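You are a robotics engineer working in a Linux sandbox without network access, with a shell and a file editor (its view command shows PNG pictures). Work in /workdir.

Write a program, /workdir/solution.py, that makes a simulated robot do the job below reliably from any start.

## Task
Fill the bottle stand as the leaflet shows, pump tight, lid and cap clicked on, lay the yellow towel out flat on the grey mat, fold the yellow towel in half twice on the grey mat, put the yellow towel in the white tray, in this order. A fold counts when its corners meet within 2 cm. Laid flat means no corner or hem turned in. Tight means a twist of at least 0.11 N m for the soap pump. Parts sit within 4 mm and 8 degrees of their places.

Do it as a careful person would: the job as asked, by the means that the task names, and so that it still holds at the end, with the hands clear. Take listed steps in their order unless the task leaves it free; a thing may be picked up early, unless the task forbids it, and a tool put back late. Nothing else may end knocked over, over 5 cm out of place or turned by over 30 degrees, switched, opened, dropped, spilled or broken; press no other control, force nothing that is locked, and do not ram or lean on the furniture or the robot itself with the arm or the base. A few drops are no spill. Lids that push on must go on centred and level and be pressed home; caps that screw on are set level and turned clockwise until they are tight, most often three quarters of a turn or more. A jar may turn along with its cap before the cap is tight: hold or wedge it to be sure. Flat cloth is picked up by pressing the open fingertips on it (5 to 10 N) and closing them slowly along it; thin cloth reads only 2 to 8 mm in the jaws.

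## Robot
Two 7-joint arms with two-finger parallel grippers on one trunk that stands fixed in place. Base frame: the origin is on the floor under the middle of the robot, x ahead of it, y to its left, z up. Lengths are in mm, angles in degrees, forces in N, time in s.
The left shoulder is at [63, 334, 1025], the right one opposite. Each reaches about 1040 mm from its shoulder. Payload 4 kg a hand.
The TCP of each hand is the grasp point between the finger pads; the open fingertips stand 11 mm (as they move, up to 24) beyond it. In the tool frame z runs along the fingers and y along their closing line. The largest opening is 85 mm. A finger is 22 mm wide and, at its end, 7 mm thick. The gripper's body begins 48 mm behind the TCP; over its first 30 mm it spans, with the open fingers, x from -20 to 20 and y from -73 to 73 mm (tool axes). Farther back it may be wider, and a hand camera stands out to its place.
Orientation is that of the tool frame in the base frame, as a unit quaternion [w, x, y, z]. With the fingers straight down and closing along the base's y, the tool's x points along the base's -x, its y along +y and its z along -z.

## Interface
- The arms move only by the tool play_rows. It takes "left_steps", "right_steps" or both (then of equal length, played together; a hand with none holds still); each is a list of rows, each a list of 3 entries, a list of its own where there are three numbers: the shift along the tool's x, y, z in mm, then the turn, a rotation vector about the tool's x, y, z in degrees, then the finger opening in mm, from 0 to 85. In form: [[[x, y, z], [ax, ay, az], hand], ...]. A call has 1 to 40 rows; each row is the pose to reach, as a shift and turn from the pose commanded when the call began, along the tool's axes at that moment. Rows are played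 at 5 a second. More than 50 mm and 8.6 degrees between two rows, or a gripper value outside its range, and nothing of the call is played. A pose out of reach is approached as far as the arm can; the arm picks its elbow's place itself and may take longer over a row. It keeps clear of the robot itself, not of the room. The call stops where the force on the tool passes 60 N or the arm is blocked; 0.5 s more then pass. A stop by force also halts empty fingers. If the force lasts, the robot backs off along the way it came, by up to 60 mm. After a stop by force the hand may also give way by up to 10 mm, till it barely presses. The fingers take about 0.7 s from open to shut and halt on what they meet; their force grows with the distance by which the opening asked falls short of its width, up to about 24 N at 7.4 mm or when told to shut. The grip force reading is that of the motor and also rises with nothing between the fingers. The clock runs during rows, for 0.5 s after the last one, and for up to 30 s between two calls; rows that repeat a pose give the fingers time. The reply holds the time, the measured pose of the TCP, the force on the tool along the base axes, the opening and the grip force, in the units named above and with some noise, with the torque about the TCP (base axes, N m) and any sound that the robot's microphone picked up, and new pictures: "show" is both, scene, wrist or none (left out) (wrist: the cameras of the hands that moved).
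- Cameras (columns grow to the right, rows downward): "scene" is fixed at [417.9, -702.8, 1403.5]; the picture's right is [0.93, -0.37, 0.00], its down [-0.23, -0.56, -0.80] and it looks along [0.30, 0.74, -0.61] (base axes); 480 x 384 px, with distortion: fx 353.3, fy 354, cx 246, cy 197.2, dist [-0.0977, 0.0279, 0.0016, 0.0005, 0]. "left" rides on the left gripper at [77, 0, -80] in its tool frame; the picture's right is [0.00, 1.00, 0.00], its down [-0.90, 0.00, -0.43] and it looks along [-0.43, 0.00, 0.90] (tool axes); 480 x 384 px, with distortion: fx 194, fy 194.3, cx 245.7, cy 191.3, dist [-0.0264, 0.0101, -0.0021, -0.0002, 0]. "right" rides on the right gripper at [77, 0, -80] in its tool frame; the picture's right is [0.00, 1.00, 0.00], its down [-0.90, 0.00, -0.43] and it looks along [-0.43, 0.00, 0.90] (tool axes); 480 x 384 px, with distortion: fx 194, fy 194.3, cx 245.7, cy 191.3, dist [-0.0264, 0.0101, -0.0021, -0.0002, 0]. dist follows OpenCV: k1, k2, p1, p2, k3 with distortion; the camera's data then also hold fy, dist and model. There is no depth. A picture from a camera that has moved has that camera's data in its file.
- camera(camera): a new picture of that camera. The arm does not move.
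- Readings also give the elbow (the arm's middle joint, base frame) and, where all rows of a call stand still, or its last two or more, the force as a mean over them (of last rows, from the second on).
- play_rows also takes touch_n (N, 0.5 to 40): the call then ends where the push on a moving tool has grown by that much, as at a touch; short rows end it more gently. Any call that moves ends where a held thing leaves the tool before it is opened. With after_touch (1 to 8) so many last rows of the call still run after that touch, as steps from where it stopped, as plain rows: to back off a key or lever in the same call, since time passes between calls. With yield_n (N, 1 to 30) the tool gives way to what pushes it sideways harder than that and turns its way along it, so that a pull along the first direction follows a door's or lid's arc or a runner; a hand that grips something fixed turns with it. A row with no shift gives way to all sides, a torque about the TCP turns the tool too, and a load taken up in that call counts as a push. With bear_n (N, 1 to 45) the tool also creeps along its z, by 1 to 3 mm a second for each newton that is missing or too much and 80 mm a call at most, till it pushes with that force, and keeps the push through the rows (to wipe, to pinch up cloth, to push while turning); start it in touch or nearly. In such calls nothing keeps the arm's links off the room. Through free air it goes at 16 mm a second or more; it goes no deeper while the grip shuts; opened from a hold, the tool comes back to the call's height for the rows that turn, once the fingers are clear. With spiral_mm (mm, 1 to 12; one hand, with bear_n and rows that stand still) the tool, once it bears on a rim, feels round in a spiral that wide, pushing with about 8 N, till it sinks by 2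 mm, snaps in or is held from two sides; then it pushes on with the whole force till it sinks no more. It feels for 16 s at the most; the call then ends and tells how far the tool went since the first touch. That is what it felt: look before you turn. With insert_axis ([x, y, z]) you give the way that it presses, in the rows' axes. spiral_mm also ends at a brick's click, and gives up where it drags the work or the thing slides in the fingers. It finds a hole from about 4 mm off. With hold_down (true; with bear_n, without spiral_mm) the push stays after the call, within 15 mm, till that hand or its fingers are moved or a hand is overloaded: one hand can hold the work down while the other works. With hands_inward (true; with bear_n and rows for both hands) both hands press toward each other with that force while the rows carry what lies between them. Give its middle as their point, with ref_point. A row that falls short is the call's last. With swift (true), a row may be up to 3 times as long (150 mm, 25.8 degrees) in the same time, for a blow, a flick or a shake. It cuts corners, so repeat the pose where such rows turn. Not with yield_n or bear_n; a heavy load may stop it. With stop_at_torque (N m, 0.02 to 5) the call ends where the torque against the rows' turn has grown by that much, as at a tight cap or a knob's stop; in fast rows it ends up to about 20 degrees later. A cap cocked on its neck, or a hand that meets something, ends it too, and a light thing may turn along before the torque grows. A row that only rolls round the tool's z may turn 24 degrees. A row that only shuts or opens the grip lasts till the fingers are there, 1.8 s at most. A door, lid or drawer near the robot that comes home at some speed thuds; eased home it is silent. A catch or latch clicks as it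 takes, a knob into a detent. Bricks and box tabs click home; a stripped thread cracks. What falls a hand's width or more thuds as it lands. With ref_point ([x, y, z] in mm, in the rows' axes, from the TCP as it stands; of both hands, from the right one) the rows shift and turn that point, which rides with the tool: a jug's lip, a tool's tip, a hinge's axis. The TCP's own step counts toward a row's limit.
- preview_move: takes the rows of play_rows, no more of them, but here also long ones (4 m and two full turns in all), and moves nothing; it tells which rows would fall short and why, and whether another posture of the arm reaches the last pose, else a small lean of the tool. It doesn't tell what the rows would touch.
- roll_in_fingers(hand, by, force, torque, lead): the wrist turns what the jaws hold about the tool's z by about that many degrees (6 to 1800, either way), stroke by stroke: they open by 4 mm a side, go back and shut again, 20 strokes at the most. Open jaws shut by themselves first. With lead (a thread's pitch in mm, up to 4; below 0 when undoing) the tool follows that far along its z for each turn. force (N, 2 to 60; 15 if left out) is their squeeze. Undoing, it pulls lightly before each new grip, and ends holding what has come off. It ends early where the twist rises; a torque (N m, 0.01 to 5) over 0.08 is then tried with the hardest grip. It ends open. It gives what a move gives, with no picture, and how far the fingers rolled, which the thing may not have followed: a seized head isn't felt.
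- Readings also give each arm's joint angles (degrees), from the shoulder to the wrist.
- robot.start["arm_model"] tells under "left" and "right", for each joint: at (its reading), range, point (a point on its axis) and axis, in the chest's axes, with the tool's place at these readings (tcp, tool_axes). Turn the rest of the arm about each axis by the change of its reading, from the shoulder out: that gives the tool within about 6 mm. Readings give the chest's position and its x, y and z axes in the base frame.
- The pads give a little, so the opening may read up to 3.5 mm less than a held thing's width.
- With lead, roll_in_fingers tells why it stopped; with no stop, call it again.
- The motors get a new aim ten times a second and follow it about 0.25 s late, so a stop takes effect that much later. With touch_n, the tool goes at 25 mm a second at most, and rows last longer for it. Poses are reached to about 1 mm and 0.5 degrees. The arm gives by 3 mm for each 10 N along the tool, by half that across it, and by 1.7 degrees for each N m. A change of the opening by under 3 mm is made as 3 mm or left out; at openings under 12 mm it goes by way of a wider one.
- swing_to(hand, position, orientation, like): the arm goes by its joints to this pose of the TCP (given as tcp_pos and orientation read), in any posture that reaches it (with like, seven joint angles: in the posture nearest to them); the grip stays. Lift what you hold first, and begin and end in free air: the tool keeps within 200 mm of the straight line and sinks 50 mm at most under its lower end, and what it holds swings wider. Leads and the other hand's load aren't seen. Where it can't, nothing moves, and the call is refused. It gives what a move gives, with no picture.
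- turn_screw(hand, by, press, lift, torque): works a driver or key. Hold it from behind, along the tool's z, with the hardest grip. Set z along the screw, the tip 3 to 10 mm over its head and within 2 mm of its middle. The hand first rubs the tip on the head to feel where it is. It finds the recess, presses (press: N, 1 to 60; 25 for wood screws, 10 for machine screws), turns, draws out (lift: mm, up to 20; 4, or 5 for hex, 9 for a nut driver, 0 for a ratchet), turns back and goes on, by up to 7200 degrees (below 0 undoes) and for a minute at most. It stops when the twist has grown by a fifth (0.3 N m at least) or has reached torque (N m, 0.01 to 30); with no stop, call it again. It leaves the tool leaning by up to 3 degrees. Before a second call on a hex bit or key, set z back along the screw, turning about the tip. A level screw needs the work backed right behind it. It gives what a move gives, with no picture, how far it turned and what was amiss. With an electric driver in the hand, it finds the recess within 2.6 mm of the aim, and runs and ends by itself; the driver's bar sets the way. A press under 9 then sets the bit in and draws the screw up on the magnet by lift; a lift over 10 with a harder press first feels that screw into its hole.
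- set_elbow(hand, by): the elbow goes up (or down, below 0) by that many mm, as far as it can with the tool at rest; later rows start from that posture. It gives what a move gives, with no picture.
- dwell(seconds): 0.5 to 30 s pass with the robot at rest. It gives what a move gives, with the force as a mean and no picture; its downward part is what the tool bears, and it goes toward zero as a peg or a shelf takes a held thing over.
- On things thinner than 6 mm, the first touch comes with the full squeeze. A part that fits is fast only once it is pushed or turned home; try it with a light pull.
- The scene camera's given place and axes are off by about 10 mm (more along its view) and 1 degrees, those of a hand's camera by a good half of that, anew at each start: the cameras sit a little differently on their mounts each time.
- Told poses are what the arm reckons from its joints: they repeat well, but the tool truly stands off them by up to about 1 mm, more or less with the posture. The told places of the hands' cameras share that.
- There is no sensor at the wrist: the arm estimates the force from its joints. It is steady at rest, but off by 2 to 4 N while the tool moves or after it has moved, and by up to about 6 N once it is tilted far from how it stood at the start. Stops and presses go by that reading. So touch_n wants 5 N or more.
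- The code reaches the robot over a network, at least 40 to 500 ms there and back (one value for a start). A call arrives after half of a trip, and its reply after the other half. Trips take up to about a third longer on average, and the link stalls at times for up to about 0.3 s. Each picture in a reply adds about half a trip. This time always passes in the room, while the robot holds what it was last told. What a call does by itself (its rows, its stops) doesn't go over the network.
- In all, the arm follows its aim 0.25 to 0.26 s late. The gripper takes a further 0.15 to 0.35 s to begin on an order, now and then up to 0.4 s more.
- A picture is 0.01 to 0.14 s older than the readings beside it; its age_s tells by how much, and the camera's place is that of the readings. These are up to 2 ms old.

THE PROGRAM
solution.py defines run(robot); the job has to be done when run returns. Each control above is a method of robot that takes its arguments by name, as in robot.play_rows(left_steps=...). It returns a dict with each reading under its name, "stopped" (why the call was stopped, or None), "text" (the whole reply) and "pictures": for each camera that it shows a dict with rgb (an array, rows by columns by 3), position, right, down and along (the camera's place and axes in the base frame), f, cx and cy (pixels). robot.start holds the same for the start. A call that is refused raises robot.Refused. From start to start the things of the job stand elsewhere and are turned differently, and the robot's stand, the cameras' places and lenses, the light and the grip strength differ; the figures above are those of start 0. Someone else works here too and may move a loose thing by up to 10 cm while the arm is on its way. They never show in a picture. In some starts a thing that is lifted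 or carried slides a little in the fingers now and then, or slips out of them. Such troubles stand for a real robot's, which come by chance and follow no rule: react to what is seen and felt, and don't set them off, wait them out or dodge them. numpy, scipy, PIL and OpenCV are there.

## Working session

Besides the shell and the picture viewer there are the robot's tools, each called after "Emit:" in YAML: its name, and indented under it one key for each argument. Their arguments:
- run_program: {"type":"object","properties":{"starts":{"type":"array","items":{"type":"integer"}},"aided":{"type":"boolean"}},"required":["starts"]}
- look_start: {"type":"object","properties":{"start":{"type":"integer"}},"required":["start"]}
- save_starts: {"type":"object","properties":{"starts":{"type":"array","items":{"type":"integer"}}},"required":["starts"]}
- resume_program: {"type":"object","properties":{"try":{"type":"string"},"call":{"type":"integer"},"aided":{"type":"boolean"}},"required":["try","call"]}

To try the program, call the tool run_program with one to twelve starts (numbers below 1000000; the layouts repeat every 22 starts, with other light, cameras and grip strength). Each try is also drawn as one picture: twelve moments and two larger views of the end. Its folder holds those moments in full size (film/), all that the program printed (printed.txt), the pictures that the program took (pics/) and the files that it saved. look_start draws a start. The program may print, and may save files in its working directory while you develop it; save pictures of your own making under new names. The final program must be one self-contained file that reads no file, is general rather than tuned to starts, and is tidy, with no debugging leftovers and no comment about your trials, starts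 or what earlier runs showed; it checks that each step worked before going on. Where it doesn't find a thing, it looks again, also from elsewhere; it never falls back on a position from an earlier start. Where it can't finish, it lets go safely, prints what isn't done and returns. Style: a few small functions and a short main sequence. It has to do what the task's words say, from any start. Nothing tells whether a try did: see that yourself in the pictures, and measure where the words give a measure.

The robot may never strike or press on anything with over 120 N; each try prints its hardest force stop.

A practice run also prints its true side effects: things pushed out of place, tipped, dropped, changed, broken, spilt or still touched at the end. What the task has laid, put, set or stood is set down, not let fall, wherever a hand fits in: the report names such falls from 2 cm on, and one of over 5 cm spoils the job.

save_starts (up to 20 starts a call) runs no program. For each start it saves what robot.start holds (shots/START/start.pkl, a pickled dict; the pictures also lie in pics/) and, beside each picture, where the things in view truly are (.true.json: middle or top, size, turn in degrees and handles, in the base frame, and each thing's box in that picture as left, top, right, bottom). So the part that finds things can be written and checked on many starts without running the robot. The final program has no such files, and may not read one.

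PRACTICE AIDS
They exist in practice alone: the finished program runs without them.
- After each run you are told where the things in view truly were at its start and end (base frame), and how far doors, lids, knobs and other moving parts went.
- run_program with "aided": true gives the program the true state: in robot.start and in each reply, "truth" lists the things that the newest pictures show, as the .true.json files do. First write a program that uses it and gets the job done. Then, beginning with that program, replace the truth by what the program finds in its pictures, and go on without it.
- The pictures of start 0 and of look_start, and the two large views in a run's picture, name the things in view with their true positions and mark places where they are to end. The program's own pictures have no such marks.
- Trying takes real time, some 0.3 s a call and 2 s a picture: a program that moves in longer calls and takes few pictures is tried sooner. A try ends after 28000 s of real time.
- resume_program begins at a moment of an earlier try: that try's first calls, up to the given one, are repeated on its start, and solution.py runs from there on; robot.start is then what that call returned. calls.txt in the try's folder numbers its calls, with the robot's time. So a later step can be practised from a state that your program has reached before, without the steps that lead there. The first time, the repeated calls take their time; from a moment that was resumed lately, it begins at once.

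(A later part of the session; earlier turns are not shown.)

```bash
cd /workdir; cat dev/m_geometry.py dev/m_motion.py
```

```text
from collections import namedtuple
from contextlib import suppress
from functools import lru_cache, partial
from itertools import product
from operator import itemgetter

import cv2
import numpy as np
from scipy import ndimage
from scipy.optimize import least_squares
from scipy.spatial import ConvexHull
from scipy.spatial.distance import cdist
from scipy.spatial.transform import Rotation

UP = np.array([0.0, 0.0, 1.0])


class Trouble(Exception):
    """A step did not work."""


class OutOfReach(Trouble):
    """An arm fell short of a pose."""


# ---------------------------------------------------------------- geometry

def norm(v):
    return np.linalg.norm(v, axis=-1)


def unit(v):
    v = np.asarray(v, float)
    return v / np.maximum(norm(v), 1e-9)[..., None]


def cross(a, b):
    return np.array([a[1] * b[2] - a[2] * b[1], a[2] * b[0] - a[0] * b[2], a[0] * b[1] - a[1] * b[0]])


def wrap(angle, period=360.0):
    return (angle + period / 2) % period - period / 2


def angle_between(a, b):
    return np.degrees(np.arctan2(norm(cross(a, b)), a @ b))


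def heading(v):
    return np.degrees(np.arctan2(v[1], v[0]))


def toward(azimuth):
    return np.array([np.cos(np.radians(azimuth)), np.sin(np.radians(azimuth)), 0.0])


def at_height(p, z):
    return np.array([p[0], p[1], z], float)


def level(v):
    """The direction of a vector seen from above."""
    return unit(at_height(v, 0))


def turn(vector):
    """Rotation matrix of a rotation vector in degrees."""
    return cv2.Rodrigues(np.radians(np.asarray(vector, float)))[0]


def turn_of(R):
    return np.degrees(Rotation.from_matrix(R).as_rotvec())


def swing_between(a, b):
    """The smallest rotation that takes one direction to another."""
    return turn(unit(cross(a, b)) * angle_between(a, b))


def lean(azimuth, tilt):
    """The rotation that swings fingers from straight down toward the azimuth."""
    return turn(-tilt * toward(azimuth + 90))


def aim(azimuth, tilt=0.0):
    """Tool axes: camera side toward the azimuth, fingers leaning that way from straight down."""
    return lean(azimuth, tilt) @ turn(azimuth * UP) @ np.diag([1.0, -1.0, -1.0])


def blend(first, second, share):
    return first @ turn(turn_of(first.T @ second) * share)


def chain(corners, count):
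    """Points spread along each leg of a broken line."""
    corners = np.asarray(corners, float)
    return np.concatenate([np.linspace(a, b, count) for a, b in zip(corners[:-1], corners[1:])])


def block(xs, ys, zs):
    """The corners of a box."""
    return np.array(list(product(xs, ys, zs)), float)


def drum(*rings, step=15):
    """Points on rings about the z axis, each given as radius and height."""
    return np.array([radius * toward(a) + z * UP for radius, z in rings for a in range(0, 360, step)])


class Solid:
    """A convex body and the test for its colour."""

    def __init__(self, points, colour=None):
        self.points, self.colour = points, colour
        faces = np.unique(ConvexHull(points).equations.round(3), axis=0)
        self.normals, self.offsets = faces[:, :3], faces[:, 3]

    def gap(self, points):
        return (points @ self.normals.T + self.offsets).max(-1)

    def meets(self, eye, points, margin):
        """Which of the lines from the eye to the points pass through it."""
        rate = (points - eye) @ self.normals.T
        share = (margin - self.normals @ eye - self.offsets) / np.where(abs(rate) > 1e-9, rate, 1e-9)
        return np.where(rate < 0, share, 0).max(-1) < np.where(rate >= 0, share, 1).min(-1, initial=1)


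class Body:
    """Solids with a place and axes. Things stand along their z and face their x."""

    def __init__(self, solids, p=None, R=np.eye(3)):
        self.solids, self.p, self.R = solids, p, R

    def at(self, x, y, z=0.0):
        return self.place(np.stack(np.broadcast_arrays(x, y, z), -1))

    def place(self, points):
        return self.p + points @ self.R.T

    def local(self, points):
        return (points - self.p) @ self.R

    def moved(self, p, R):
        return Body(self.solids, p, R)

    def points(self):
        return self.place(np.concatenate([solid.points for solid in self.solids]))

    def gap(self, points):
        return min(solid.gap(self.local(points)).min() for solid in self.solids)

    def hides(self, eye, points, margin=2.0):
        return np.any([solid.meets(self.local(eye), self.local(points), margin) for solid in self.solids], 0)

    def grid(self, reach, pitch):
        """Points of a square map: rows run along x, columns along y."""
        ticks = np.arange(-reach, reach + pitch / 2, pitch)
        return self.at(ticks[:, None], ticks[None, :])


def frame(origin, azimuth):
    """Level axes at a point."""
    return Body([], np.array(origin, float), turn(azimuth * UP))


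# ---------------------------------------------------------------- arms

UPPER_ARM, FOREARM, WRIST = 420.8, 314.4, 309.5


def tip_length(opening):
    """How far the fingertips stand beyond the TCP."""
    return np.sqrt(57.15 ** 2 - (opening / 2 - 5.5) ** 2) - 32.6


@lru_cache(None)
def finger_shape(opening):
    """Points on the outside of one finger and of its knuckle, in tool axes."""
    y, tip, shut = opening / 2, tip_length(opening), 1 - opening / 85
    finger = chain([(11, y, tip - 40), (11, y, tip), (11, y + 7, tip), (11, y + 13, tip - 40)], 5)
    knuckle = chain([(19, 0, -48), (19, 12, -48), (19, y + 2, tip - 44), (11, y + 13, tip - 37), (14, y + 33, tip - 48),
                     (14, 73 - 8 * shut, 24 * shut - 87), (20, 38, -95)], 4)
    return [np.concatenate([part * (x, 1, 1) for x in (-1, 0, 1)]) for part in (finger, knuckle)]


@lru_cache(None)
def hand_shape(opening):
    """Points on the outside of the gripper and its camera, in tool axes."""
    parts = [part * (1, side, 1) for part in finger_shape(opening) for side in (-1, 1)]
    for spans in (((-55, -30), (-18, 18), (-115, -78)), ((60, 97), (-20, 20), (-115, -80)), ((35, 80), (-45, 45), (-160, -130))):
        parts.append(block(*(np.linspace(*span, 4) for span in spans)))
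    return np.concatenate([*parts, drum((38, -78), (42, -120), (46, -170), (46, -220), step=30)])


@lru_cache(None)
def finger_solids(opening):
    return [Solid(part * (1, side, 1)) for part in finger_shape(opening) for side in (-1, 1)]


def hand_points(p, R, opening):
    return p + hand_shape(round(opening)) @ R.T


def insist(stop):
    """Makes trouble of a move that stopped."""
    if stop:
        raise (OutOfReach if stop == "out of reach" else Trouble)(f"a move stopped: {stop}")


class Hand:
    """One arm: where its tool is, what it reads and what it can reach."""

    def __init__(self, rig, name):
        self.rig, self.name = rig, name
        start = rig.reply
        model = start["arm_model"][name]
        self.shoulder = start["chest position"] + np.array(model["point"][1]) @ start["chest axes"]
        self.base_sign = np.sign(model["axis"][0][2])
        self.roll_sign = np.sign(np.dot(model["axis"][6], model["tool_axes"][2]))
        self.opening = min(85.0, self.read("width"))
        self.p, self.R = self.pose()
        picture = start["pictures"][name]
        self.camera = (picture["position"] - self.p) @ self.R
        self.camera_axes = self.R.T @ np.array([picture[axis] for axis in ("right", "down", "along")]).T
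        self.mount, self.gain = np.zeros(6), np.ones(3)
        outward = 15 * np.sign(self.shoulder[1])
        self.rest = self.shoulder + 400 * toward(outward) + 10 * UP, aim(outward, 10)

    def read(self, what):
        return np.array(self.rig.reply[f"{self.name}_{what}"], float)[()]

    def pose(self):
        return self.read("tcp_pos"), Rotation.from_quat(np.roll(self.read("orientation"), -1)).as_matrix()

    def bearing(self, point):
        return heading(point - self.shoulder)

    def posture(self, p, R):
        """Stretch, wrist bend, roll of the last joint, roll of forearm plus tool, and the elbow at its highest."""
        wrist = p - WRIST * R[:, 2]
        stretch = norm(wrist - self.shoulder)
        line = (wrist - self.shoulder) / stretch
        along = min(UPPER_ARM, (stretch ** 2 + UPPER_ARM ** 2 - FOREARM ** 2) / (2 * stretch))
        side = unit([-line[1], line[0], 0])
        elbow = self.shoulder + along * line + np.sqrt(UPPER_ARM ** 2 - along ** 2) * unit(UP - line[2] * line)
        fore = unit(wrist - elbow)
        hinge = cross(fore, R[:, 2])
        hinge = hinge * np.sign(hinge @ side) + 0.15 * side
        carried = swing_between(fore, R[:, 2]) @ side
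        last, whole = (np.degrees(np.arctan2(-v @ R[:, 0], -v @ R[:, 1])) for v in (hinge, carried))
        return stretch, angle_between(fore, R[:, 2]), last, whole, elbow

    def ease(self, p, R, least_bend=0.0):
        """Room to the nearest limit of the arm: 1 is comfortable, under 0 out of reach."""
        stretch, bend, last, whole, _ = self.posture(p, R)
        return min((731 - stretch) / 40, (stretch - 300) / 40, (114 - bend) / 15, 1 + (bend - least_bend) / 20,
                   (170 - max(abs(last), abs(whole))) / 30, 1.0)

    def twisted(self):
        joints = self.read("joint angles")
        return joints[5] < 5 or abs(joints[4]) > 110

    def within_reach(self, p, R):
        """The axes, leant away from the shoulder as far as a stretched arm needs."""
        for tilt in range(0, 60, 2):
            leant = lean(self.bearing(p), tilt) @ R
            if norm(p - WRIST * leant[:, 2] - self.shoulder) < 724:
                break
        return leant

    def spine(self, p, R):
        """Points along the middle of the arm."""
        return chain([self.shoulder, self.posture(p, R)[4], p - WRIST * R[:, 2], p - 150 * R[:, 2]], 8)

    def line(self, start, end):
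        """The straight way between two poses, rolling the way round that the last joint allows, and its turn."""
        (p0, R0), (p1, R1) = start[:2], end[:2]
        tip = turn_of(swing_between(R0[:, 2], R1[:, 2]))
        roll = turn_of((turn(tip) @ R0).T @ R1)[2]

        def at(share):
            return p0 + (p1 - p0) * share, turn(tip * share) @ R0 @ turn(roll * share * UP)

        if abs(roll) + norm(tip) > 20:
            rolls = [self.posture(*at(share))[3] for share in np.linspace(0, 1, 9)]
            roll -= 360 * np.round(np.unwrap(rolls, period=360)[-1] / 360)
        return at, np.hypot(roll, norm(tip))


class Rig:
    """The robot, with its newest readings and moves in the base frame."""

    def __init__(self, robot):
        self.robot, self.reply, self.snaps = robot, robot.start, 0
        self.hands = self.left, self.right = Hand(self, "left"), Hand(self, "right")

    def other(self, hand):
        return self.right if hand is self.left else self.left

    def nearest(self, point):
        return min(self.hands, key=lambda hand: norm(hand.shoulder - point))

    def play(self, tracks, **options):
        """Plays {hand: [(place, axes, opening), ...]}; tells why it stopped, or None."""
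        for first in range(0, len(next(iter(tracks.values()))), 40):
            rows = {h.name + "_steps": [[((p - h.p) @ h.R).tolist(), turn_of(h.R.T @ R).tolist(), float(g)]
                                        for p, R, g in track[first:first + 40]] for h, track in tracks.items()}
            self.reply = self.robot.play_rows(**rows, **options)
            self.snaps += "snap" in self.reply["text"]
            stop = self.reply["stopped"] or ("out of reach" if "short by" in self.reply["text"] else None)
            for hand, track in tracks.items():
                hand.p, hand.R, hand.opening = *hand.pose(), track[first:first + 40][-1][2]
            if stop:
                return stop
        return None

    def tracks(self, ways, step, swing):
        """Rows through {hand: [(place, axes, opening), ...]}; None keeps a value."""
        tracks = {hand: [(hand.p, hand.R, hand.opening)] for hand in ways}
        for goals in zip(*ways.values()):
            legs, count = {}, 1
            for hand, goal in zip(ways, goals):
                last = tracks[hand][-1]
                goal = [old if new is None else new for new, old in zip(goal, last)]
                at, turned = hand.line(last, goal)
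                legs[hand] = at, goal[2]
                count = max(count, int(np.ceil(max(norm(goal[0] - last[0]) / step, turned / swing))))
            for hand, (at, opening) in legs.items():
                tracks[hand] += [(*at(k / count), opening) for k in range(1, count + 1)]
        return {hand: track[1:] for hand, track in tracks.items()}

    def follow(self, ways, step=40.0, swing=7.0, **options):
        """Moves through way points; any stop is trouble."""
        insist(self.play(self.tracks(ways, step, swing), **options))

    def go(self, hand, p=None, R=None, opening=None, **options):
        self.follow({hand: [(p, R, opening)]}, **options)

    def travel(self, goals, height):
        """Takes {hand: (place, axes, opening)} there through free air at a safe height, and lets the arms settle."""
        ways = {}
        for hand, (p, R, opening) in goals.items():
            rise, over = at_height(hand.p, max(hand.p[2], height)), at_height(p, max(p[2], height))
            ways[hand] = [(rise, hand.R, None), (over, R, opening), (p, R, None), (p, R, None)]
        tracks = {hand: [(p, hand.within_reach(p, R), g) for p, R, g in track[:-2]] + track[-2:]
                  for hand, track in self.tracks(ways, 75.0, 15.0).items()}
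        insist(self.play(tracks, swift=True))

    def fly(self, hand, p, R, opening, height):
        """Takes an empty hand to a pose through free air; by its joints where the straight way would twist the arm."""
        at = hand.line((at_height(hand.p, max(hand.p[2], height)), hand.R), (at_height(p, max(p[2], height)), R))[0]
        if not hand.twisted() and all(hand.ease(q, hand.within_reach(q, axes), 30) > 0 for q, axes in map(at, np.linspace(0.1, 0.9, 9))):
            with suppress(OutOfReach):
                return self.travel({hand: (p, R, opening)}, height)
        rise, over = (at_height(q, max(q[2], height + 60)) for q in (hand.p, p))
        with suppress(OutOfReach):
            self.go(hand, rise, hand.within_reach(rise, hand.R), opening)
        self.swing(hand, over, hand.within_reach(over, R))
        self.travel({hand: (p, R, opening)}, p[2])

    def feel(self, hand, p, force=6.0):
        """Goes toward a place till the tool touches something; tells how far short it stopped."""
        stop = self.play(self.tracks({hand: [(p, None, None)]}, 5.0, 7.0), touch_n=force)
        if stop and "as much as was asked" not in stop:
            insist(stop)
        return norm(hand.p - p)

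    def press(self, hand, force, rows=4):
        """Bears straight down."""
        self.play({hand: [(hand.p, hand.R, hand.opening)] * rows}, bear_n=force, insert_axis=(-UP @ hand.R).tolist())

    def swing(self, hand, p, R):
        """Goes to a pose by the joints, ending with the elbow up; by way of its rest where there is no other."""
        _, bend, last, _, elbow = hand.posture(p, R)
        upper, wrist = elbow - hand.shoulder, p - WRIST * R[:, 2]
        like = [hand.base_sign * heading(upper), angle_between(upper, UP), 0, angle_between(upper, wrist - elbow),
                0, bend, hand.roll_sign * last]
        goal = dict(position=np.asarray(p, float).tolist(), orientation=np.roll(Rotation.from_matrix(R).as_quat(), 1).tolist())
        for attempt in range(4):
            with suppress(self.robot.Refused):
                self.reply = self.robot.swing_to(hand=hand.name, **goal, **({"like": np.array(like).tolist()} if attempt < 3 else {}))
                hand.p, hand.R = hand.pose()
                return
            with suppress(OutOfReach):
                self.go(hand, hand.rest[0] + 50 * attempt * UP, hand.rest[1])
        raise OutOfReach("the arm finds no way")
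```

```bash
cd /workdir; cat dev/m_view.py dev/m_things.py
```

```text
# ---------------------------------------------------------------- pictures

def colour(hues=(0, 360), chromas=(0, 9), greens=(0, 999)):
    """A test for pixels, by hue and chroma of red and blue against green, and by the green itself."""
    def test(rgb):
        red, green, blue = np.moveaxis(rgb + 4.0, -1, 0)
        x, y = np.log(red / green), np.log(blue / green)
        chroma = np.hypot(x, y)
        return (((np.degrees(np.arctan2(y, x)) - hues[0]) % 360 <= hues[1] - hues[0])
                & (chroma >= chromas[0]) & (chroma < chromas[1]) & (green > greens[0]) & (green < greens[1]))
    return test


TEAL = colour((155, 205), (0.19, 0.6), (40, 999))
GREY = colour(chromas=(0, 0.2), greens=(0, 150))
PINK = colour((-15, 40), (0.2, 9), (45, 999))
GREEN = colour((205, 265), (0.2, 9), (45, 999))
BLUE = colour((115, 160), (0.22, 9), (30, 999))
WOOD = colour((285, 320), (0.3, 9), (45, 999))
WHITE = colour(chromas=(0, 0.17), greens=(115, 999))
PAPER = colour(chromas=(0, 0.2), greens=(88, 999))
STEEL = colour(chromas=(0, 0.2), greens=(60, 999))
DARK = colour(greens=(0, 64))
MAT_GREY = np.array([88.0, 90.0, 95.0])


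class View:
    """A picture, with the place and lens of its camera and the fingers that stand in it."""

    def __init__(self, picture, hand=None):
        self.rgb = (picture["rgb"] * (hand.gain if hand else 1.0)).astype(np.float32)
        self.told = np.array(picture["position"], float), np.array([picture[k] for k in ("right", "down", "along")], float).T
        self.focus = np.array([picture["f"], picture["fy"]])
        self.centre = np.array([picture["cx"], picture["cy"]])
        self.dist = np.array(picture["dist"], float)
        self.fingers = hand and Body(finger_solids(int(np.clip(hand.read("width"), 0, 85))), *hand.pose())
        self.mounted(hand.mount if hand else np.zeros(6))

    def mounted(self, mount):
        """Corrects the camera's place by a shift and a turn in its own axes."""
        position, axes = self.told
        self.position, self.axes = position + axes @ mount[:3], axes @ turn(mount[3:])
        return self

    def project(self, points):
        local = (points - self.position) @ self.axes
        x, y = np.moveaxis(np.clip(local[..., :2] / np.maximum(local[..., 2:], 1.0), -1.6, 1.6), -1, 0)
        k1, k2, p1, p2, k3 = self.dist
        r2 = x * x + y * y
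        radial = 1 + r2 * (k1 + r2 * (k2 + r2 * k3))
        return self.centre + self.focus * np.stack([x * radial + 2 * p1 * x * y + p2 * (r2 + 2 * x * x),
                                                    y * radial + 2 * p2 * x * y + p1 * (r2 + 2 * y * y)], -1)

    def inside(self, pixels):
        return ((pixels > 1) & (pixels < np.array(self.rgb.shape[1::-1]) - 2)).all(-1)

    def shows(self, points, others=()):
        """Which points lie in the picture, hidden neither by the fingers nor by other bodies."""
        shown = self.inside(self.project(points))
        for body in filter(None, [self.fingers, *others]):
            shown &= ~body.hides(self.position, points)
        return shown

    def read(self, pixels):
        return np.stack([ndimage.map_coordinates(self.rgb[..., c], [pixels[..., 1], pixels[..., 0]], order=1, mode="nearest")
                         for c in range(3)], -1)

    def colours(self, points):
        return self.read(self.project(points))

    @lru_cache(64)
    def mask(self, test):
        """The picture as 1 where it has a colour, 0 where it has not, and NaN on the fingers and at its border."""
        mask = test(self.rgb).astype(np.float32)
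        for solid in self.fingers.solids if self.fingers else []:
            hull = cv2.convexHull(self.project(self.fingers.place(solid.points)).astype(np.int32))
            cv2.fillConvexPoly(mask, hull, float("nan"))
        return mask

    def votes(self, grid, test):
        """The mask on a map of points."""
        coarse = self.project(grid[::4, ::4]).astype(np.float32)
        rows, columns = np.indices(grid.shape[:2], np.float32) / 4
        pixels = cv2.remap(coarse, columns, rows, cv2.INTER_LINEAR, borderMode=cv2.BORDER_REPLICATE)
        return cv2.remap(self.mask(test), pixels, None, cv2.INTER_NEAREST, borderValue=float("nan"))


def agreed(views, grid, test):
    """The share of the views that see a colour at each point of a map."""
    votes = np.array([view.votes(grid, test) for view in views])
    return (votes > 0).sum(0, np.float32) / np.maximum(np.isfinite(votes).sum(0, np.float32), min(2, len(views)))


def outline(body, solid, view, others):
    """Points of a solid, in its own axes, that the view should see on the body's outline, and their tangents."""
    pixels = view.project(body.place(solid.points))
    ring = cv2.convexHull(pixels.astype(np.float32), returnPoints=False)[:, 0]
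    ring = np.r_[ring, ring[0]]
    run = np.r_[0, np.cumsum(norm(np.diff(pixels[ring], axis=0)))]
    ticks = np.linspace(0, run[-1], int(np.clip(run[-1] / 2.5, 8, 120)), endpoint=False) + 1
    points, ahead = (np.stack([np.interp(ticks + shift, run, c) for c in solid.points[ring].T], -1) for shift in (0, 0.3))
    eye = body.local(view.position)
    keep = view.shows(body.place(points), others)
    for other in body.solids:
        if other is not solid:
            keep &= ~other.meets(eye, 2 * points - eye if other.colour is solid.colour else points, 0.7)
    return points[keep], unit(ahead - points)[keep]


def find_edges(view, points, tangents, reach, test):
    """Near each point of an outline, the pixel where the inner colour ends, the outward direction, and whether it does."""
    pixels = view.project(points)
    along = unit(view.project(points + 0.1 * tangents) - pixels)
    outward = np.stack([along[:, 1], -along[:, 0]], -1)
    offsets = np.arange(-reach - 2.5, reach + 2.75, 0.5)
    profile = sum(view.read(pixels[:, None] + offsets[:, None] * outward[:, None] + shift * along[:, None])
                  for shift in (-1, 0, 1)) / 3
    like = test(profile)
    steps = norm(profile[:, 6:-2] - profile[:, 2:-6])
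    ends = like[:, 1:-7] & ~like[:, 8:]
    peaks = ends[:, 1:-1] & (steps[:, 1:-1] >= np.maximum(steps[:, :-2], steps[:, 2:]))
    best = (peaks * steps[:, 1:-1] / (1 + (offsets[5:-5] / reach) ** 2)).argmax(1)
    before, peak, after = (steps[np.arange(len(best)), best + k] for k in range(3))
    offset = offsets[best + 5] + 0.25 * (after - before) / np.maximum(2 * peak - before - after, 1e-6)
    return pixels + offset[:, None] * outward, outward, peaks.any(1)


def fit(body, views, spread, others=(), reaches=(6, 3, 2)):
    """Moves a body till its outline lies on edges; tells how much of it does, and the error of the camera's mount.

    The spread tells how far it may be off: shift and turn in the base frame, then, if wanted, those of the mount.
    """
    spread, values = np.array(spread, float), np.zeros(len(spread))
    p, R = body.p, body.R

    def pose(values):
        body.p, body.R = p + values[:3], turn(values[3:6]) @ R
        for view in views if len(values) > 6 else []:
            view.mounted(values[6:])

    def gaps(values):
        pose(values)
        return np.concatenate([[]] + [((view.project(body.place(points[good])) - pixels[good]) * outward[good]).sum(1)
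                                      for view, points, pixels, outward, good in edges])

    for reach in reaches:
        edges = []
        for view, solid in product(views, body.solids):
            points, tangents = outline(body, solid, view, others)
            if len(points):
                edges.append((view, points, *find_edges(view, body.place(points), tangents @ body.R.T, reach, solid.colour)))
        values = least_squares(lambda v: np.r_[gaps(v), v / spread], values, loss="cauchy", f_scale=max(0.5, reach / 4),
                               x_scale=spread, max_nfev=8).x
    return (abs(gaps(values)) < 1).sum() / max(20, sum(len(points) for _, points, *_ in edges)), values[6:]


def photograph(hand):
    return View(hand.rig.robot.camera(camera=hand.name)["pictures"][hand.name], hand)


def sight(hand, target, eye, floor):
    """A pose above the floor that has the camera at the eye, or as near to it as the arm allows, and the target in view."""
    bearing, best = hand.bearing(eye), (75, None)
    for pull in range(0, 300, 30):
        place = eye + pull * toward(bearing) * np.sign(450 - norm((eye - hand.shoulder)[:2]))
        for azimuth, tilt in product(bearing + np.arange(-135, 136, 15), range(-10, 55, 6)):
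            R = aim(azimuth, tilt)
            p = place - R @ hand.camera
            p[2] += max(0, floor - hand_points(p, R, 85)[:, 2].min())
            right, down, ahead = unit(target - p - R @ hand.camera) @ R @ hand.camera_axes
            cost = (pull / 5 + np.degrees(np.hypot(0.6 * np.arctan2(right, ahead), np.arctan2(down, ahead) + 0.35))
                    + 0.1 * abs(wrap(azimuth - heading(target - eye))) + 0.1 * (p[2] + R[2] @ hand.camera - eye[2]))
            if cost < best[0] and down < 0.1 and hand.ease(p, R, 38) > 0.25:
                best = cost, (p, R)
        if best[0] < pull / 5 + 6:
            break
    if best[1] is None:
        raise Trouble("no pose to look from")
    return best[1]


def look(hand, target, azimuth, aside, above, floor):
    """A view of the target that looks toward the azimuth from that far aside and above."""
    p, R = sight(hand, target, target - aside * toward(azimuth) + above * UP, floor)
    with suppress(OutOfReach):
        hand.rig.fly(hand, p, R, 85, floor + 20)
    return photograph(hand)


# ---------------------------------------------------------------- finding things

TABLE_GUESS, MAT_SIZE, MAT_THICKNESS = 740.0, 380.0, 4.0
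HEADROOM = 155.0


class Thing(Body):
    """A body with a name. Grips are heights on its axis, each with the depth in the fingers and the width there."""

    def __init__(self, name, solids, grips=(), label=None, sides=None):
        super().__init__([Solid(*solid) for solid in solids])
        self.name, self.grips, self.label, self.sides = name, grips, label, sides

    def upright(self):
        return self.R[2, 2] > 0.99

    def rests(self, floor, tilt=0):
        """The ways in which it may rest on a floor at that tilt, as axes and height."""
        turns = range(0, 360, 10 if tilt > 45 else 30) if tilt else range(0, 360 // self.sides, 6) if self.sides else [0]
        rolls = [-105, 105] if tilt and self.sides == 1 else [0]
        ways = [turn(azimuth * UP) @ turn([0, tilt, 0]) @ turn(roll * UP) for azimuth, roll in product(turns, rolls)]
        return [(R, floor - self.moved(np.zeros(3), R).points()[:, 2].min()) for R in ways]


def correlate(image, kernel):
    """Slides a centred kernel, of which only a part may be filled, over a map."""
    middle = len(kernel) // 2
    rows, columns = (slice(min(middle, used.min()), max(middle, used.max()) + 1) for used in np.nonzero(kernel))
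    return cv2.filter2D(image.astype(np.float32), -1, kernel[rows, columns].astype(np.float32),
                        anchor=(middle - columns.start, middle - rows.start), borderType=cv2.BORDER_CONSTANT)


def spot(thing, views, grid, rests, others, count=4):
    """The likeliest poses of a thing, judged by its colours on a map at the heights of its solids."""
    pitch = norm(grid[1, 0] - grid[0, 0])
    reach = pitch * np.ceil((norm(thing.moved(np.zeros(3), rests[0][0]).points()[:, :2]).max() + 4 * pitch) / pitch)
    window = frame(np.zeros(3), heading(grid[1, 0] - grid[0, 0])).grid(reach, pitch)
    maps, scores = {}, []
    for R, z in rests:
        body, score = thing.moved(z * UP, R), 0.0
        for solid in thing.solids:
            height = round(body.place(solid.points.mean(0))[2] / 3) * 3
            if (height, solid.colour) not in maps:
                maps[height, solid.colour] = agreed(views, grid * (1, 1, 0) + height * UP, solid.colour)
            local = body.local(window + height * UP)
            gap = solid.gap(local)
            inside = gap < max(0.0, gap.min() + pitch / 2)
            around = (gap < 4 * pitch) & (np.min([other.gap(local) for other in thing.solids], 0) > 2 * pitch)
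            kernel = inside / inside.sum() - 0.7 * around / max(1, around.sum())
            score = score + correlate(maps[height, solid.colour], kernel) / len(thing.solids)
        scores.append(score)
    best, which, poses = np.max(scores, 0), np.argmax(scores, 0), []
    while len(poses) < count and best.max() > 0.15:
        cell = np.unravel_index(best.argmax(), best.shape)
        R, z = rests[which[cell]]
        middle = thing.moved(at_height(grid[cell], z), R).place(thing.solids[0].points.mean(0))
        if all(other.gap(middle) > 0 for other in others):
            poses.append((at_height(grid[cell], z), R))
        best[norm(grid - grid[cell]) < 20] = 0
    return poses


def find(thing, views, grid, rests, others, spread, reaches=(8, 3, 2)):
    """Puts a thing's model where the views show it best; tells how much of its outline they show."""
    best = 0.0, None, thing.R
    for thing.p, thing.R in spot(thing, views, grid, rests, others):
        seen = fit(thing, views, spread, others, reaches)[0]
        if seen > best[0]:
            best = seen, thing.p, thing.R
        if best[0] > 0.6:
            break
    _, thing.p, thing.R = best
    return best[0]


def face_away(body, period):
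    """Of the turns of a model that look alike, takes the one whose x points away from the robot."""
    body.R = turn((heading(body.p) + wrap(heading(body.R[:, 0]) - heading(body.p), period)) * UP)


def find_mat(rig):
    """The grey mat, roughly."""
    half = MAT_SIZE / 2
    mat = Thing("grey mat", [(block((-half, half), (-half, half), (-MAT_THICKNESS, 0)), GREY)], sides=4)
    views = [View(picture, getattr(rig, name, None)) for name, picture in rig.robot.start["pictures"].items()]
    for hand, side in product(rig.hands, (0, 50, -50)):
        grid = frame((600, 0, 0), 0).grid(1000, 8.0)
        if find(mat, views, grid, mat.rests(TABLE_GUESS), [], [20, 20, 0.01, 0.01, 0.01, 5], (14, 8)) > 0.1:
            face_away(mat, 90)
            return mat
        views.append(look(hand, at_height(hand.shoulder + 620 * toward(side), TABLE_GUESS), side, 150, 420, TABLE_GUESS + 250))
    raise Trouble("the grey mat is not to be seen")


def calibrate(hand, mat):
    """Finds how a hand's camera sits and tints, and where the mat lies, from the mat's edges and a touch on it."""
    rig, floor, bearing = hand.rig, mat.p[2] + HEADROOM, hand.bearing(mat.p)
    corner = min((mat.at(a, b) for a, b in product((-140, 140), repeat=2)), key=lambda p: norm(p - hand.shoulder))
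    views = [look(hand, target, bearing + azimuth, aside, above, floor) for target, azimuth, aside, above in (
        (mat.p, 0, 110, 380), (mat.p, 45, 140, 340), (mat.p, -45, 140, 340), (corner, -100, 20, 270), (corner, 100, 20, 270))]
    hand.gain = hand.gain * MAT_GREY / np.median([view.colours(mat.grid(120, 30)) for view in views], (0, 1, 2))
    mount = [6, 6, 6, 0.6, 0.6, 0.6]
    seen, hand.mount = fit(mat, views, [20, 20, 10, 0.01, 0.01, 3, *mount], reaches=(20, 8, 3, 2))
    if seen < 0.45:
        raise Trouble("the mat's edges are not to be seen")
    spot_on_mat = (corner + mat.p) / 2 + tip_length(0) * UP
    rig.fly(hand, spot_on_mat + 16 * UP, aim(hand.bearing(corner)), 0, floor)
    rig.feel(hand, spot_on_mat - 16 * UP)
    log('TOUCH', hand.pose()[0][2] - tip_length(0), hand.read('ft_force'), mat.p)
    mat.p = at_height(mat.p, hand.pose()[0][2] - tip_length(0))
    rig.go(hand, spot_on_mat + 40 * UP)
    hand.mount = fit(mat, views, [5, 5, 0.01, 0.01, 0.01, 1, *mount], reaches=(8, 3, 2))[1]
    return views
```

```bash
cd /workdir; sed -n 1,260p dev/m_stand.py
```

```text
# ---------------------------------------------------------------- the bottle stand

STANDING = [3, 3, 0.01, 0.01, 0.01, 5]
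LOOSE = [3, 3, 3, 4, 4, 4]
SPARE, RUN_IN = 16.0, 36.0
STROKE, SLIP, NOZZLE_PLAY, THREAD, PITCH = 70, 30, 42, 720, 3.0
HOPS = [0 * UP] + [radius * toward(a + 15 * radius) for radius in (2, 4) for a in range(0, 360, 60)]
Seat = namedtuple("Seat", "base offset entry slack turns")


def place_of(seat):
    return seat.base.place(np.array(seat.offset, float))


def make_things():
    """The stand, its parts and the pump's holder. Labels, slots and nozzle point along -x."""
    nozzle = block(np.linspace(-33.7, -5, 6), (-3.2, 3.2), (37.5, 43))
    return (Thing("bottle stand", [(block((-35.8, 35.8), (-101, 101), (0, 26)), WOOD)], sides=2),
            Thing("soap bottle", [(block((-25.8, 25.8), (-25.8, 25.8), (0, 88.5)), PINK), (drum((11.8, 88.5), (11.8, 103)), PINK)],
                  [(68, 14, 52)], label=(76, 44, 68), sides=4),
            Thing("freshener jar", [(drum((26.7, 0), (26.7, 45.5)), GREEN), (drum((21.2, 45.5), (21.2, 54.3)), GREEN)],
                  [(36, 9, 53)], label=(86, 24, 40)),
            Thing("gargle bottle", [(drum((20.6, 0), (20.6, 59.5), (11, 68.5)), DARK), (drum((13.7, 76), (13.7, 87.3)), WHITE)],
                  [(50, 12, 41)], label=(120, 29, 51)),
            Thing("dosing cap", [(drum((16.6, 0), (16.5, 24)), BLUE)], [(14, 8, 34)]),
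            Thing("vented lid", [(drum((26.2, 0), (26.6, 18)), WHITE)], [(11, 7, 53)]),
            Thing("soap pump", [(drum((15.5, 0), (15.5, 18)), WHITE), (drum((11, 34), (11, 44)), WHITE), (nozzle, WHITE),
                                (drum((4.5, 18), (4.5, 34), step=45), WHITE),
                                (drum(*((2.5, z) for z in np.linspace(-77, 0, 8)), step=45), WHITE)],
                  [(12, 6, 31), (-22, 6, 5), (-42, 6, 5)], sides=1),
            Thing("pump holder", [(drum((29, 0), (29, 8)), STEEL), (drum((11, 8), (11, 102)), STEEL)]))


def turn_to_label(bottle, views, others):
    """Turns a bottle's model about its axis till its label lies where the views show it."""
    span, low, high = bottle.label
    side, azimuths = bottle.solids[0], np.arange(0, 360, 2)
    outward = np.array([toward(a) for a in azimuths])
    reach = outward @ side.normals.T / np.where(abs(side.normals[:, 2]) < 0.1, -side.offsets, np.inf)
    normals = side.normals[reach.argmax(1)] @ bottle.R.T
    points = bottle.place(outward / reach.max(1)[:, None] + np.linspace(low, high, 7)[:, None, None] * UP)
    votes = weights = 0.0
    for view in views:
        weight = (np.clip((unit(view.position - points) * normals).sum(-1) - 0.12, 0, 1) ** 2 * view.shows(points, others)).mean(0)
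        seen = view.colours(points)
        paper = (PAPER(seen) & ~side.colour(seen)).mean(0) > 0.4
        votes, weights = votes + weight * np.where(paper, 1, -1), weights + weight
    turns = np.arange(0, 360, 90 if bottle.sides else 2) + 0.0
    covered = abs(wrap(azimuths - 180 - turns[:, None])) < span / 2
    bottle.R = bottle.R @ turn(turns[(covered @ (votes / (weights + 0.01))).argmax()] * UP)


def turn_to_slots(lid, views):
    """Turns the lid's model till its slots lie on the dark stripes."""
    along, across = np.meshgrid(np.linspace(-12, 12, 9), np.arange(-10.5, 11, 3.5))
    stripes = np.stack([along, across, np.full_like(along, 18)], -1)
    turns = [lid.R @ turn(azimuth * UP) for azimuth in range(0, 180, 2)]
    lid.R = max(turns, key=lambda R: sum(view.colours(lid.p + stripes @ R.T).mean((1, 2)) @ [3, -4, 3, -4, 3, -4, 3] for view in views))


def turn_to_nozzle(pump, views):
    """Turns the upright pump's model till its nozzle lies where the views show it."""
    out, aside = np.meshgrid(np.linspace(18, 31, 6), (-8, -1.5, 1.5, 8))
    lines = np.stack([-out, aside, np.full_like(out, 41)], -1)
    turns = [pump.R @ turn(azimuth * UP) for azimuth in range(0, 360, 3)]
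    pump.R = max(turns, key=lambda R: sum(WHITE(view.colours(pump.p + lines @ R.T)).mean(1) @ [-2, 3, 3, -2] for view in views))
    fit(pump, views, [1, 1, 1, 0.01, 0.01, 5], reaches=(4, 2, 2))


def grasps(part):
    """Ways to hold a part as it rests: place and axes of the tool in the part's axes, width, and which grip it is."""
    if part.upright():
        ways = [aim(azimuth, tilt) for azimuth in range(0, 360, 90 if part.sides == 4 else 15) for tilt in (0, 10, 20, 32, -10, -20, -32)]
    else:
        azimuth = wrap(heading(part.R[2]))
        azimuth -= wrap(azimuth, 90) if part.sides == 4 else 0
        ways = [aim(azimuth + 90 + 90 * side, side * tilt) for side in (1, -1) for tilt in (0, 15, 30, 45, 52, 60, 68, 80, 90, 100, 115, 130)]
    own = part.moved(np.zeros(3), np.eye(3)).points()
    for (number, (height, depth, width)), R in product(enumerate(part.grips[:1] if part.upright() else part.grips), ways):
        p = height * UP - (tip_length(width) - depth) * R[:, 2]
        if Body(finger_solids(width + 6), p, R).gap(own) > 1:
            yield p, R, width, number


def leaflet(foot, R):
    """The room that the leaflet takes as it leans back from its foot."""
    return Body([Solid(np.r_[block((0, 310), (-230, 230), [-5]), block((142, 310), (-230, 230), [260])])], foot, R)


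def gap_between(first, second):
    return min(first.gap(second.points()), second.gap(first.points()))


def find_stand(stand, hand, mat, views, others=()):
    """Finds the stand in the views, or else in new ones from round the mat."""
    table, views = mat.p[2] - MAT_THICKNESS, list(views)
    for side in (90, 60, -90, 0, None):
        if find(stand, views, frame(mat.p, 0).grid(640, 5.0), stand.rests(table), others, STANDING) > 0.25:
            return face_away(stand, 180)
        if side is not None:
            target = mat.place(320 * toward(side))
            views += [look(hand, target, hand.bearing(target) + azimuth, 140, 340, table + HEADROOM + 10) for azimuth in (-30, 30)]
    raise Trouble("the bottle stand is not to be seen")


class Bench:
    """The bottle stand, the things about it and the hand that works there."""

    def __init__(self, rig, mat, views):
        self.rig, self.mat, self.hold, self.done = rig, mat, None, set()
        self.things = self.stand, self.soap, self.jar, self.gargle, self.cap, self.lid, self.pump, self.holder = make_things()
        find_stand(self.stand, rig.nearest(mat.p), mat, views)
        self.hand = rig.nearest(self.stand.p)
        self.table = mat.p[2] - MAT_THICKNESS
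        self.seats = {self.jar: Seat(self.stand, (0, -2.5, 6), 20, 8, [0]),
                      self.gargle: Seat(self.stand, (0, -69, 6), 20, 8, [0]),
                      self.soap: Seat(self.stand, (0, 65, 6), 20, 8, [0]),
                      self.pump: Seat(self.soap, (0, 0, 94.5), 86, 14, [0]),
                      self.lid: Seat(self.jar, (0, 0, 47), 8, 2.5, [0, 180]),
                      self.cap: Seat(self.gargle, (0, 0, 68), 20, 4, range(0, 360, 15))}
        self.rack = Seat(self.holder, (0, 0, 88), 92, 14, range(-150, 181, 30))

    def seat_of(self, part):
        return place_of(self.seats[part])

    def others(self, *left_out):
        return [thing for thing in self.things if thing.p is not None and thing not in left_out]

    def obstacles(self, *left_out):
        """The other things, and the leaflet that leans back behind the stand."""
        return self.others(*left_out) + [leaflet(self.stand.at(88, 0), self.stand.R)]

    def look(self, target, azimuth, aside, above):
        return look(self.hand, target, self.hand.bearing(target) + azimuth, aside, above, self.table + HEADROOM + 10)

    # Seeing

    def confirm(self, thing, views):
        """Fits a thing near where it was; tells whether it is there."""
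        p, R = thing.p, thing.R
        seen = fit(thing, views, STANDING if thing.R[2, 2] > 0.9999 and thing is not self.pump else LOOSE, self.others(thing))[0]
        log('CONFIRM', thing.name, f'{seen:.2f}', thing.p - p, turn_of(thing.R @ R.T))
        if seen < 0.3 or norm(thing.p - p) > 12:
            thing.p, thing.R = p, R
            return False
        return True

    def check_unmoved(self, thing, view):
        """Makes sure that a view does not gainsay where a thing is thought to be; tells where it shows it."""
        twin, others = thing.moved(thing.p, thing.R), self.others(thing)
        if sum(len(outline(twin, solid, view, others)[0]) for solid in twin.solids) < 30:
            return thing
        seen = fit(twin, [view], STANDING, others)[0]
        log('UNMOVED', thing.name, f'{seen:.2f}', twin.p - thing.p)
        if seen < 0.25 or norm(twin.p - thing.p) > 6.5:
            raise Trouble(f"the {thing.name} has moved")
        return twin if seen > 0.6 and norm(twin.p - thing.p) < 3.5 else thing

    def search(self, thing, views, least):
        """Finds a thing anew by at least that share of its outline: standing or lying on the table or, after a fall, on the stand."""
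        grid = frame(self.stand.at(-110, 0), 0).grid(400, 4.0)
        choices = [(self.table, 0, STANDING)]
        if thing in self.seats:
            seat, top = self.seat_of(thing)[2] if self.seats[thing].base.p is not None else self.table, self.table + 26
            choices += [(self.table + 5, 90, LOOSE), (seat, 0, LOOSE), (top, 0, LOOSE), (seat, 22, LOOSE), (top, 90, LOOSE)]
        if thing is self.pump:
            choices[:2] = choices[1], (self.table + 10, 0, [3, 3, 3, 1, 1, 8])
        best, others = (least, None, thing.R), self.obstacles(thing, thing is self.pump and self.holder)
        for floor, tilt, spread in choices:
            seen = find(thing, views, grid, thing.rests(floor, tilt), others, spread)
            best = max(best, (seen, thing.p, thing.R), key=lambda found: found[0])
            if seen > 0.5:
                break
        seen, thing.p, thing.R = best
        if thing.p is not None and thing.p[2] < self.table + 1 and abs(self.mat.local(thing.p)[:2]).max() < MAT_SIZE / 2:
            thing.p = at_height(thing.p, self.mat.p[2])
        log('SEARCH', thing.name, f'{seen:.2f}', thing.p, thing.R[:, 0] * 100, thing.R[:, 2] * 100)

    def survey(self):
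        """Finds all things, looking from more places while one is missing."""
        views, middle = [], self.stand.at(-110, 40)
        for least, places in ((0.5, [(0, 0, 0, 70, 370), (0, 0, 60, 180, 290), (0, 0, -60, 180, 290)]),
                              (0.28, [(0, 160, 0, 40, 300), (0, -160, 0, 40, 300), (80, 0, 0, 20, 300)])):
            views += [self.look(middle + self.stand.R @ (ahead, left, 0), *way) for ahead, left, *way in places]
            before = self.stand.moved(self.stand.p, self.stand.R)
            if not self.confirm(self.stand, views):
                find_stand(self.stand, self.hand, self.mat, views, self.others(self.stand))
            for thing in self.things[1:]:
                if thing in self.done:
                    thing.p, thing.R = self.stand.place(before.local(thing.p)), self.stand.R @ before.R.T @ thing.R
                elif thing is self.holder and self.pump.p is not None and self.pump.upright() and self.pump.p[2] < self.table + 95:
                    thing.p = at_height(self.pump.p, self.table)
                elif thing.p is None or not self.confirm(thing, views):
                    self.search(thing, views, least)
            if len(self.others()) == len(self.things):
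                return

    def inspect(self, thing):
        """Takes a close look at a thing from three sides and finds its front; near its seat, sees to its base too."""
        for _ in range(3):
            if thing.p is not None:
                views = [self.look(thing.points().mean(0), side, 150, 200) for side in (-100, 0, 100)]
                near = thing in self.seats and norm(thing.p - self.seat_of(thing)) < 15
                if self.confirm(thing, views):
                    if near:
                        self.confirm(self.seats[thing].base, views)
                    if thing.label:
                        turn_to_label(thing, views, self.others(thing))
                    elif thing is self.lid:
                        turn_to_slots(thing, views)
                    elif thing is self.pump and thing.upright():
                        turn_to_nozzle(thing, views)
                    report(self.rig.robot, self, 'inspect', [thing])
                    return
            self.survey()
        raise Trouble(f"the {thing.name} is not to be seen")

    def sits(self, part):
        """Whether a part is on its seat, level and the right way round."""
        facing = heading(part.R[:, 0]) - heading(self.stand.R[:, 0])
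        return (norm(part.p - self.seat_of(part)) < 7 and angle_between(part.R[:, 2], UP) < 8
                and (part in (self.pump, self.cap) or min(abs(wrap(facing - a)) for a in self.seats[part].turns) < 4.5))

    # Planning

    def rate(self, p, R, opening, rise, obstacles):
        """How well the hand gets to a pose from above: 1 is with ease, under 0 not at all."""
        ease = -1 if abs(R[2, 1]) > 0.15 else min(self.hand.ease(q, R, 25) for q in (p, p + rise * UP))
        if ease <= 0:
            return -1.0
        points = hand_points(p, R, opening)
        column = np.concatenate([points - back * R[:, 2] + up * UP for back, up in ((0, 0), (18, 0), (RUN_IN, 0), (RUN_IN, 25), (RUN_IN, 55))])
        column = column[column[:, 2] < max(points[:, 2].min() + 1, self.table + HEADROOM)]
        gap = min(body.gap(column) for body in obstacles)
        return min(0.8, 2 * ease, (gap - 1) / 7, (points[:, 2].min() - self.table - 1) / 1.5) - 0.002 * angle_between(R[:, 2], -UP)

    def rates(self, part, holds, p, R, rise):
        obstacles = [body for body in self.obstacles(part) if body.gap(p) < 200] + [part.moved(p, R)]
        return np.array([self.rate(p + R @ place, R @ axes, width + SPARE, rise, obstacles) for place, axes, width, _ in holds])

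    def stopovers(self, part, R):
        """Poses on the mat, clear of other things and at a handy distance, for a part that has these axes."""
        places = self.mat.grid(88, 22).reshape(-1, 3)
        near = [min(other.gap(place + 20 * UP) for other in self.others(part)) for place in places]
        place = places[np.argmin(abs(norm((places - self.hand.shoulder)[:, :2]) - 600) + 5 * np.maximum(0, 150 - np.array(near))
                                 + 0.3 * norm(places - self.stand.p))]
        for azimuth in range(0, 360, 30):
            axes = turn(azimuth * UP) @ (R if part is self.pump else np.eye(3))
            shape = part.moved(np.zeros(3), axes).points()
            yield place - at_height(shape.mean(0), shape[:, 2].min()), axes

    def plan(self, part):
        """A grasp that takes a part to its seat, or else to a handier pose in the holder or on the mat: grasp, place, axes, seat."""
        holds, own = list(grasps(part)), part.moved(np.zeros(3), np.eye(3))
        goals = [(seat, self.stand.R @ turn(a * UP), (seat is self.rack) * (0.2 + abs(a) / 2000))
                 for seat in [self.seats[part]] + [self.rack] * (part is self.pump and self.holder.p is not None) for a in seat.turns]
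        now = self.rates(part, holds, part.p, part.R, 30)
        usable = np.array([number == 0 and not (part is self.pump and own.hides(place + axes @ self.hand.camera, np.array([-83 * UP]), 0.0)[0])
```

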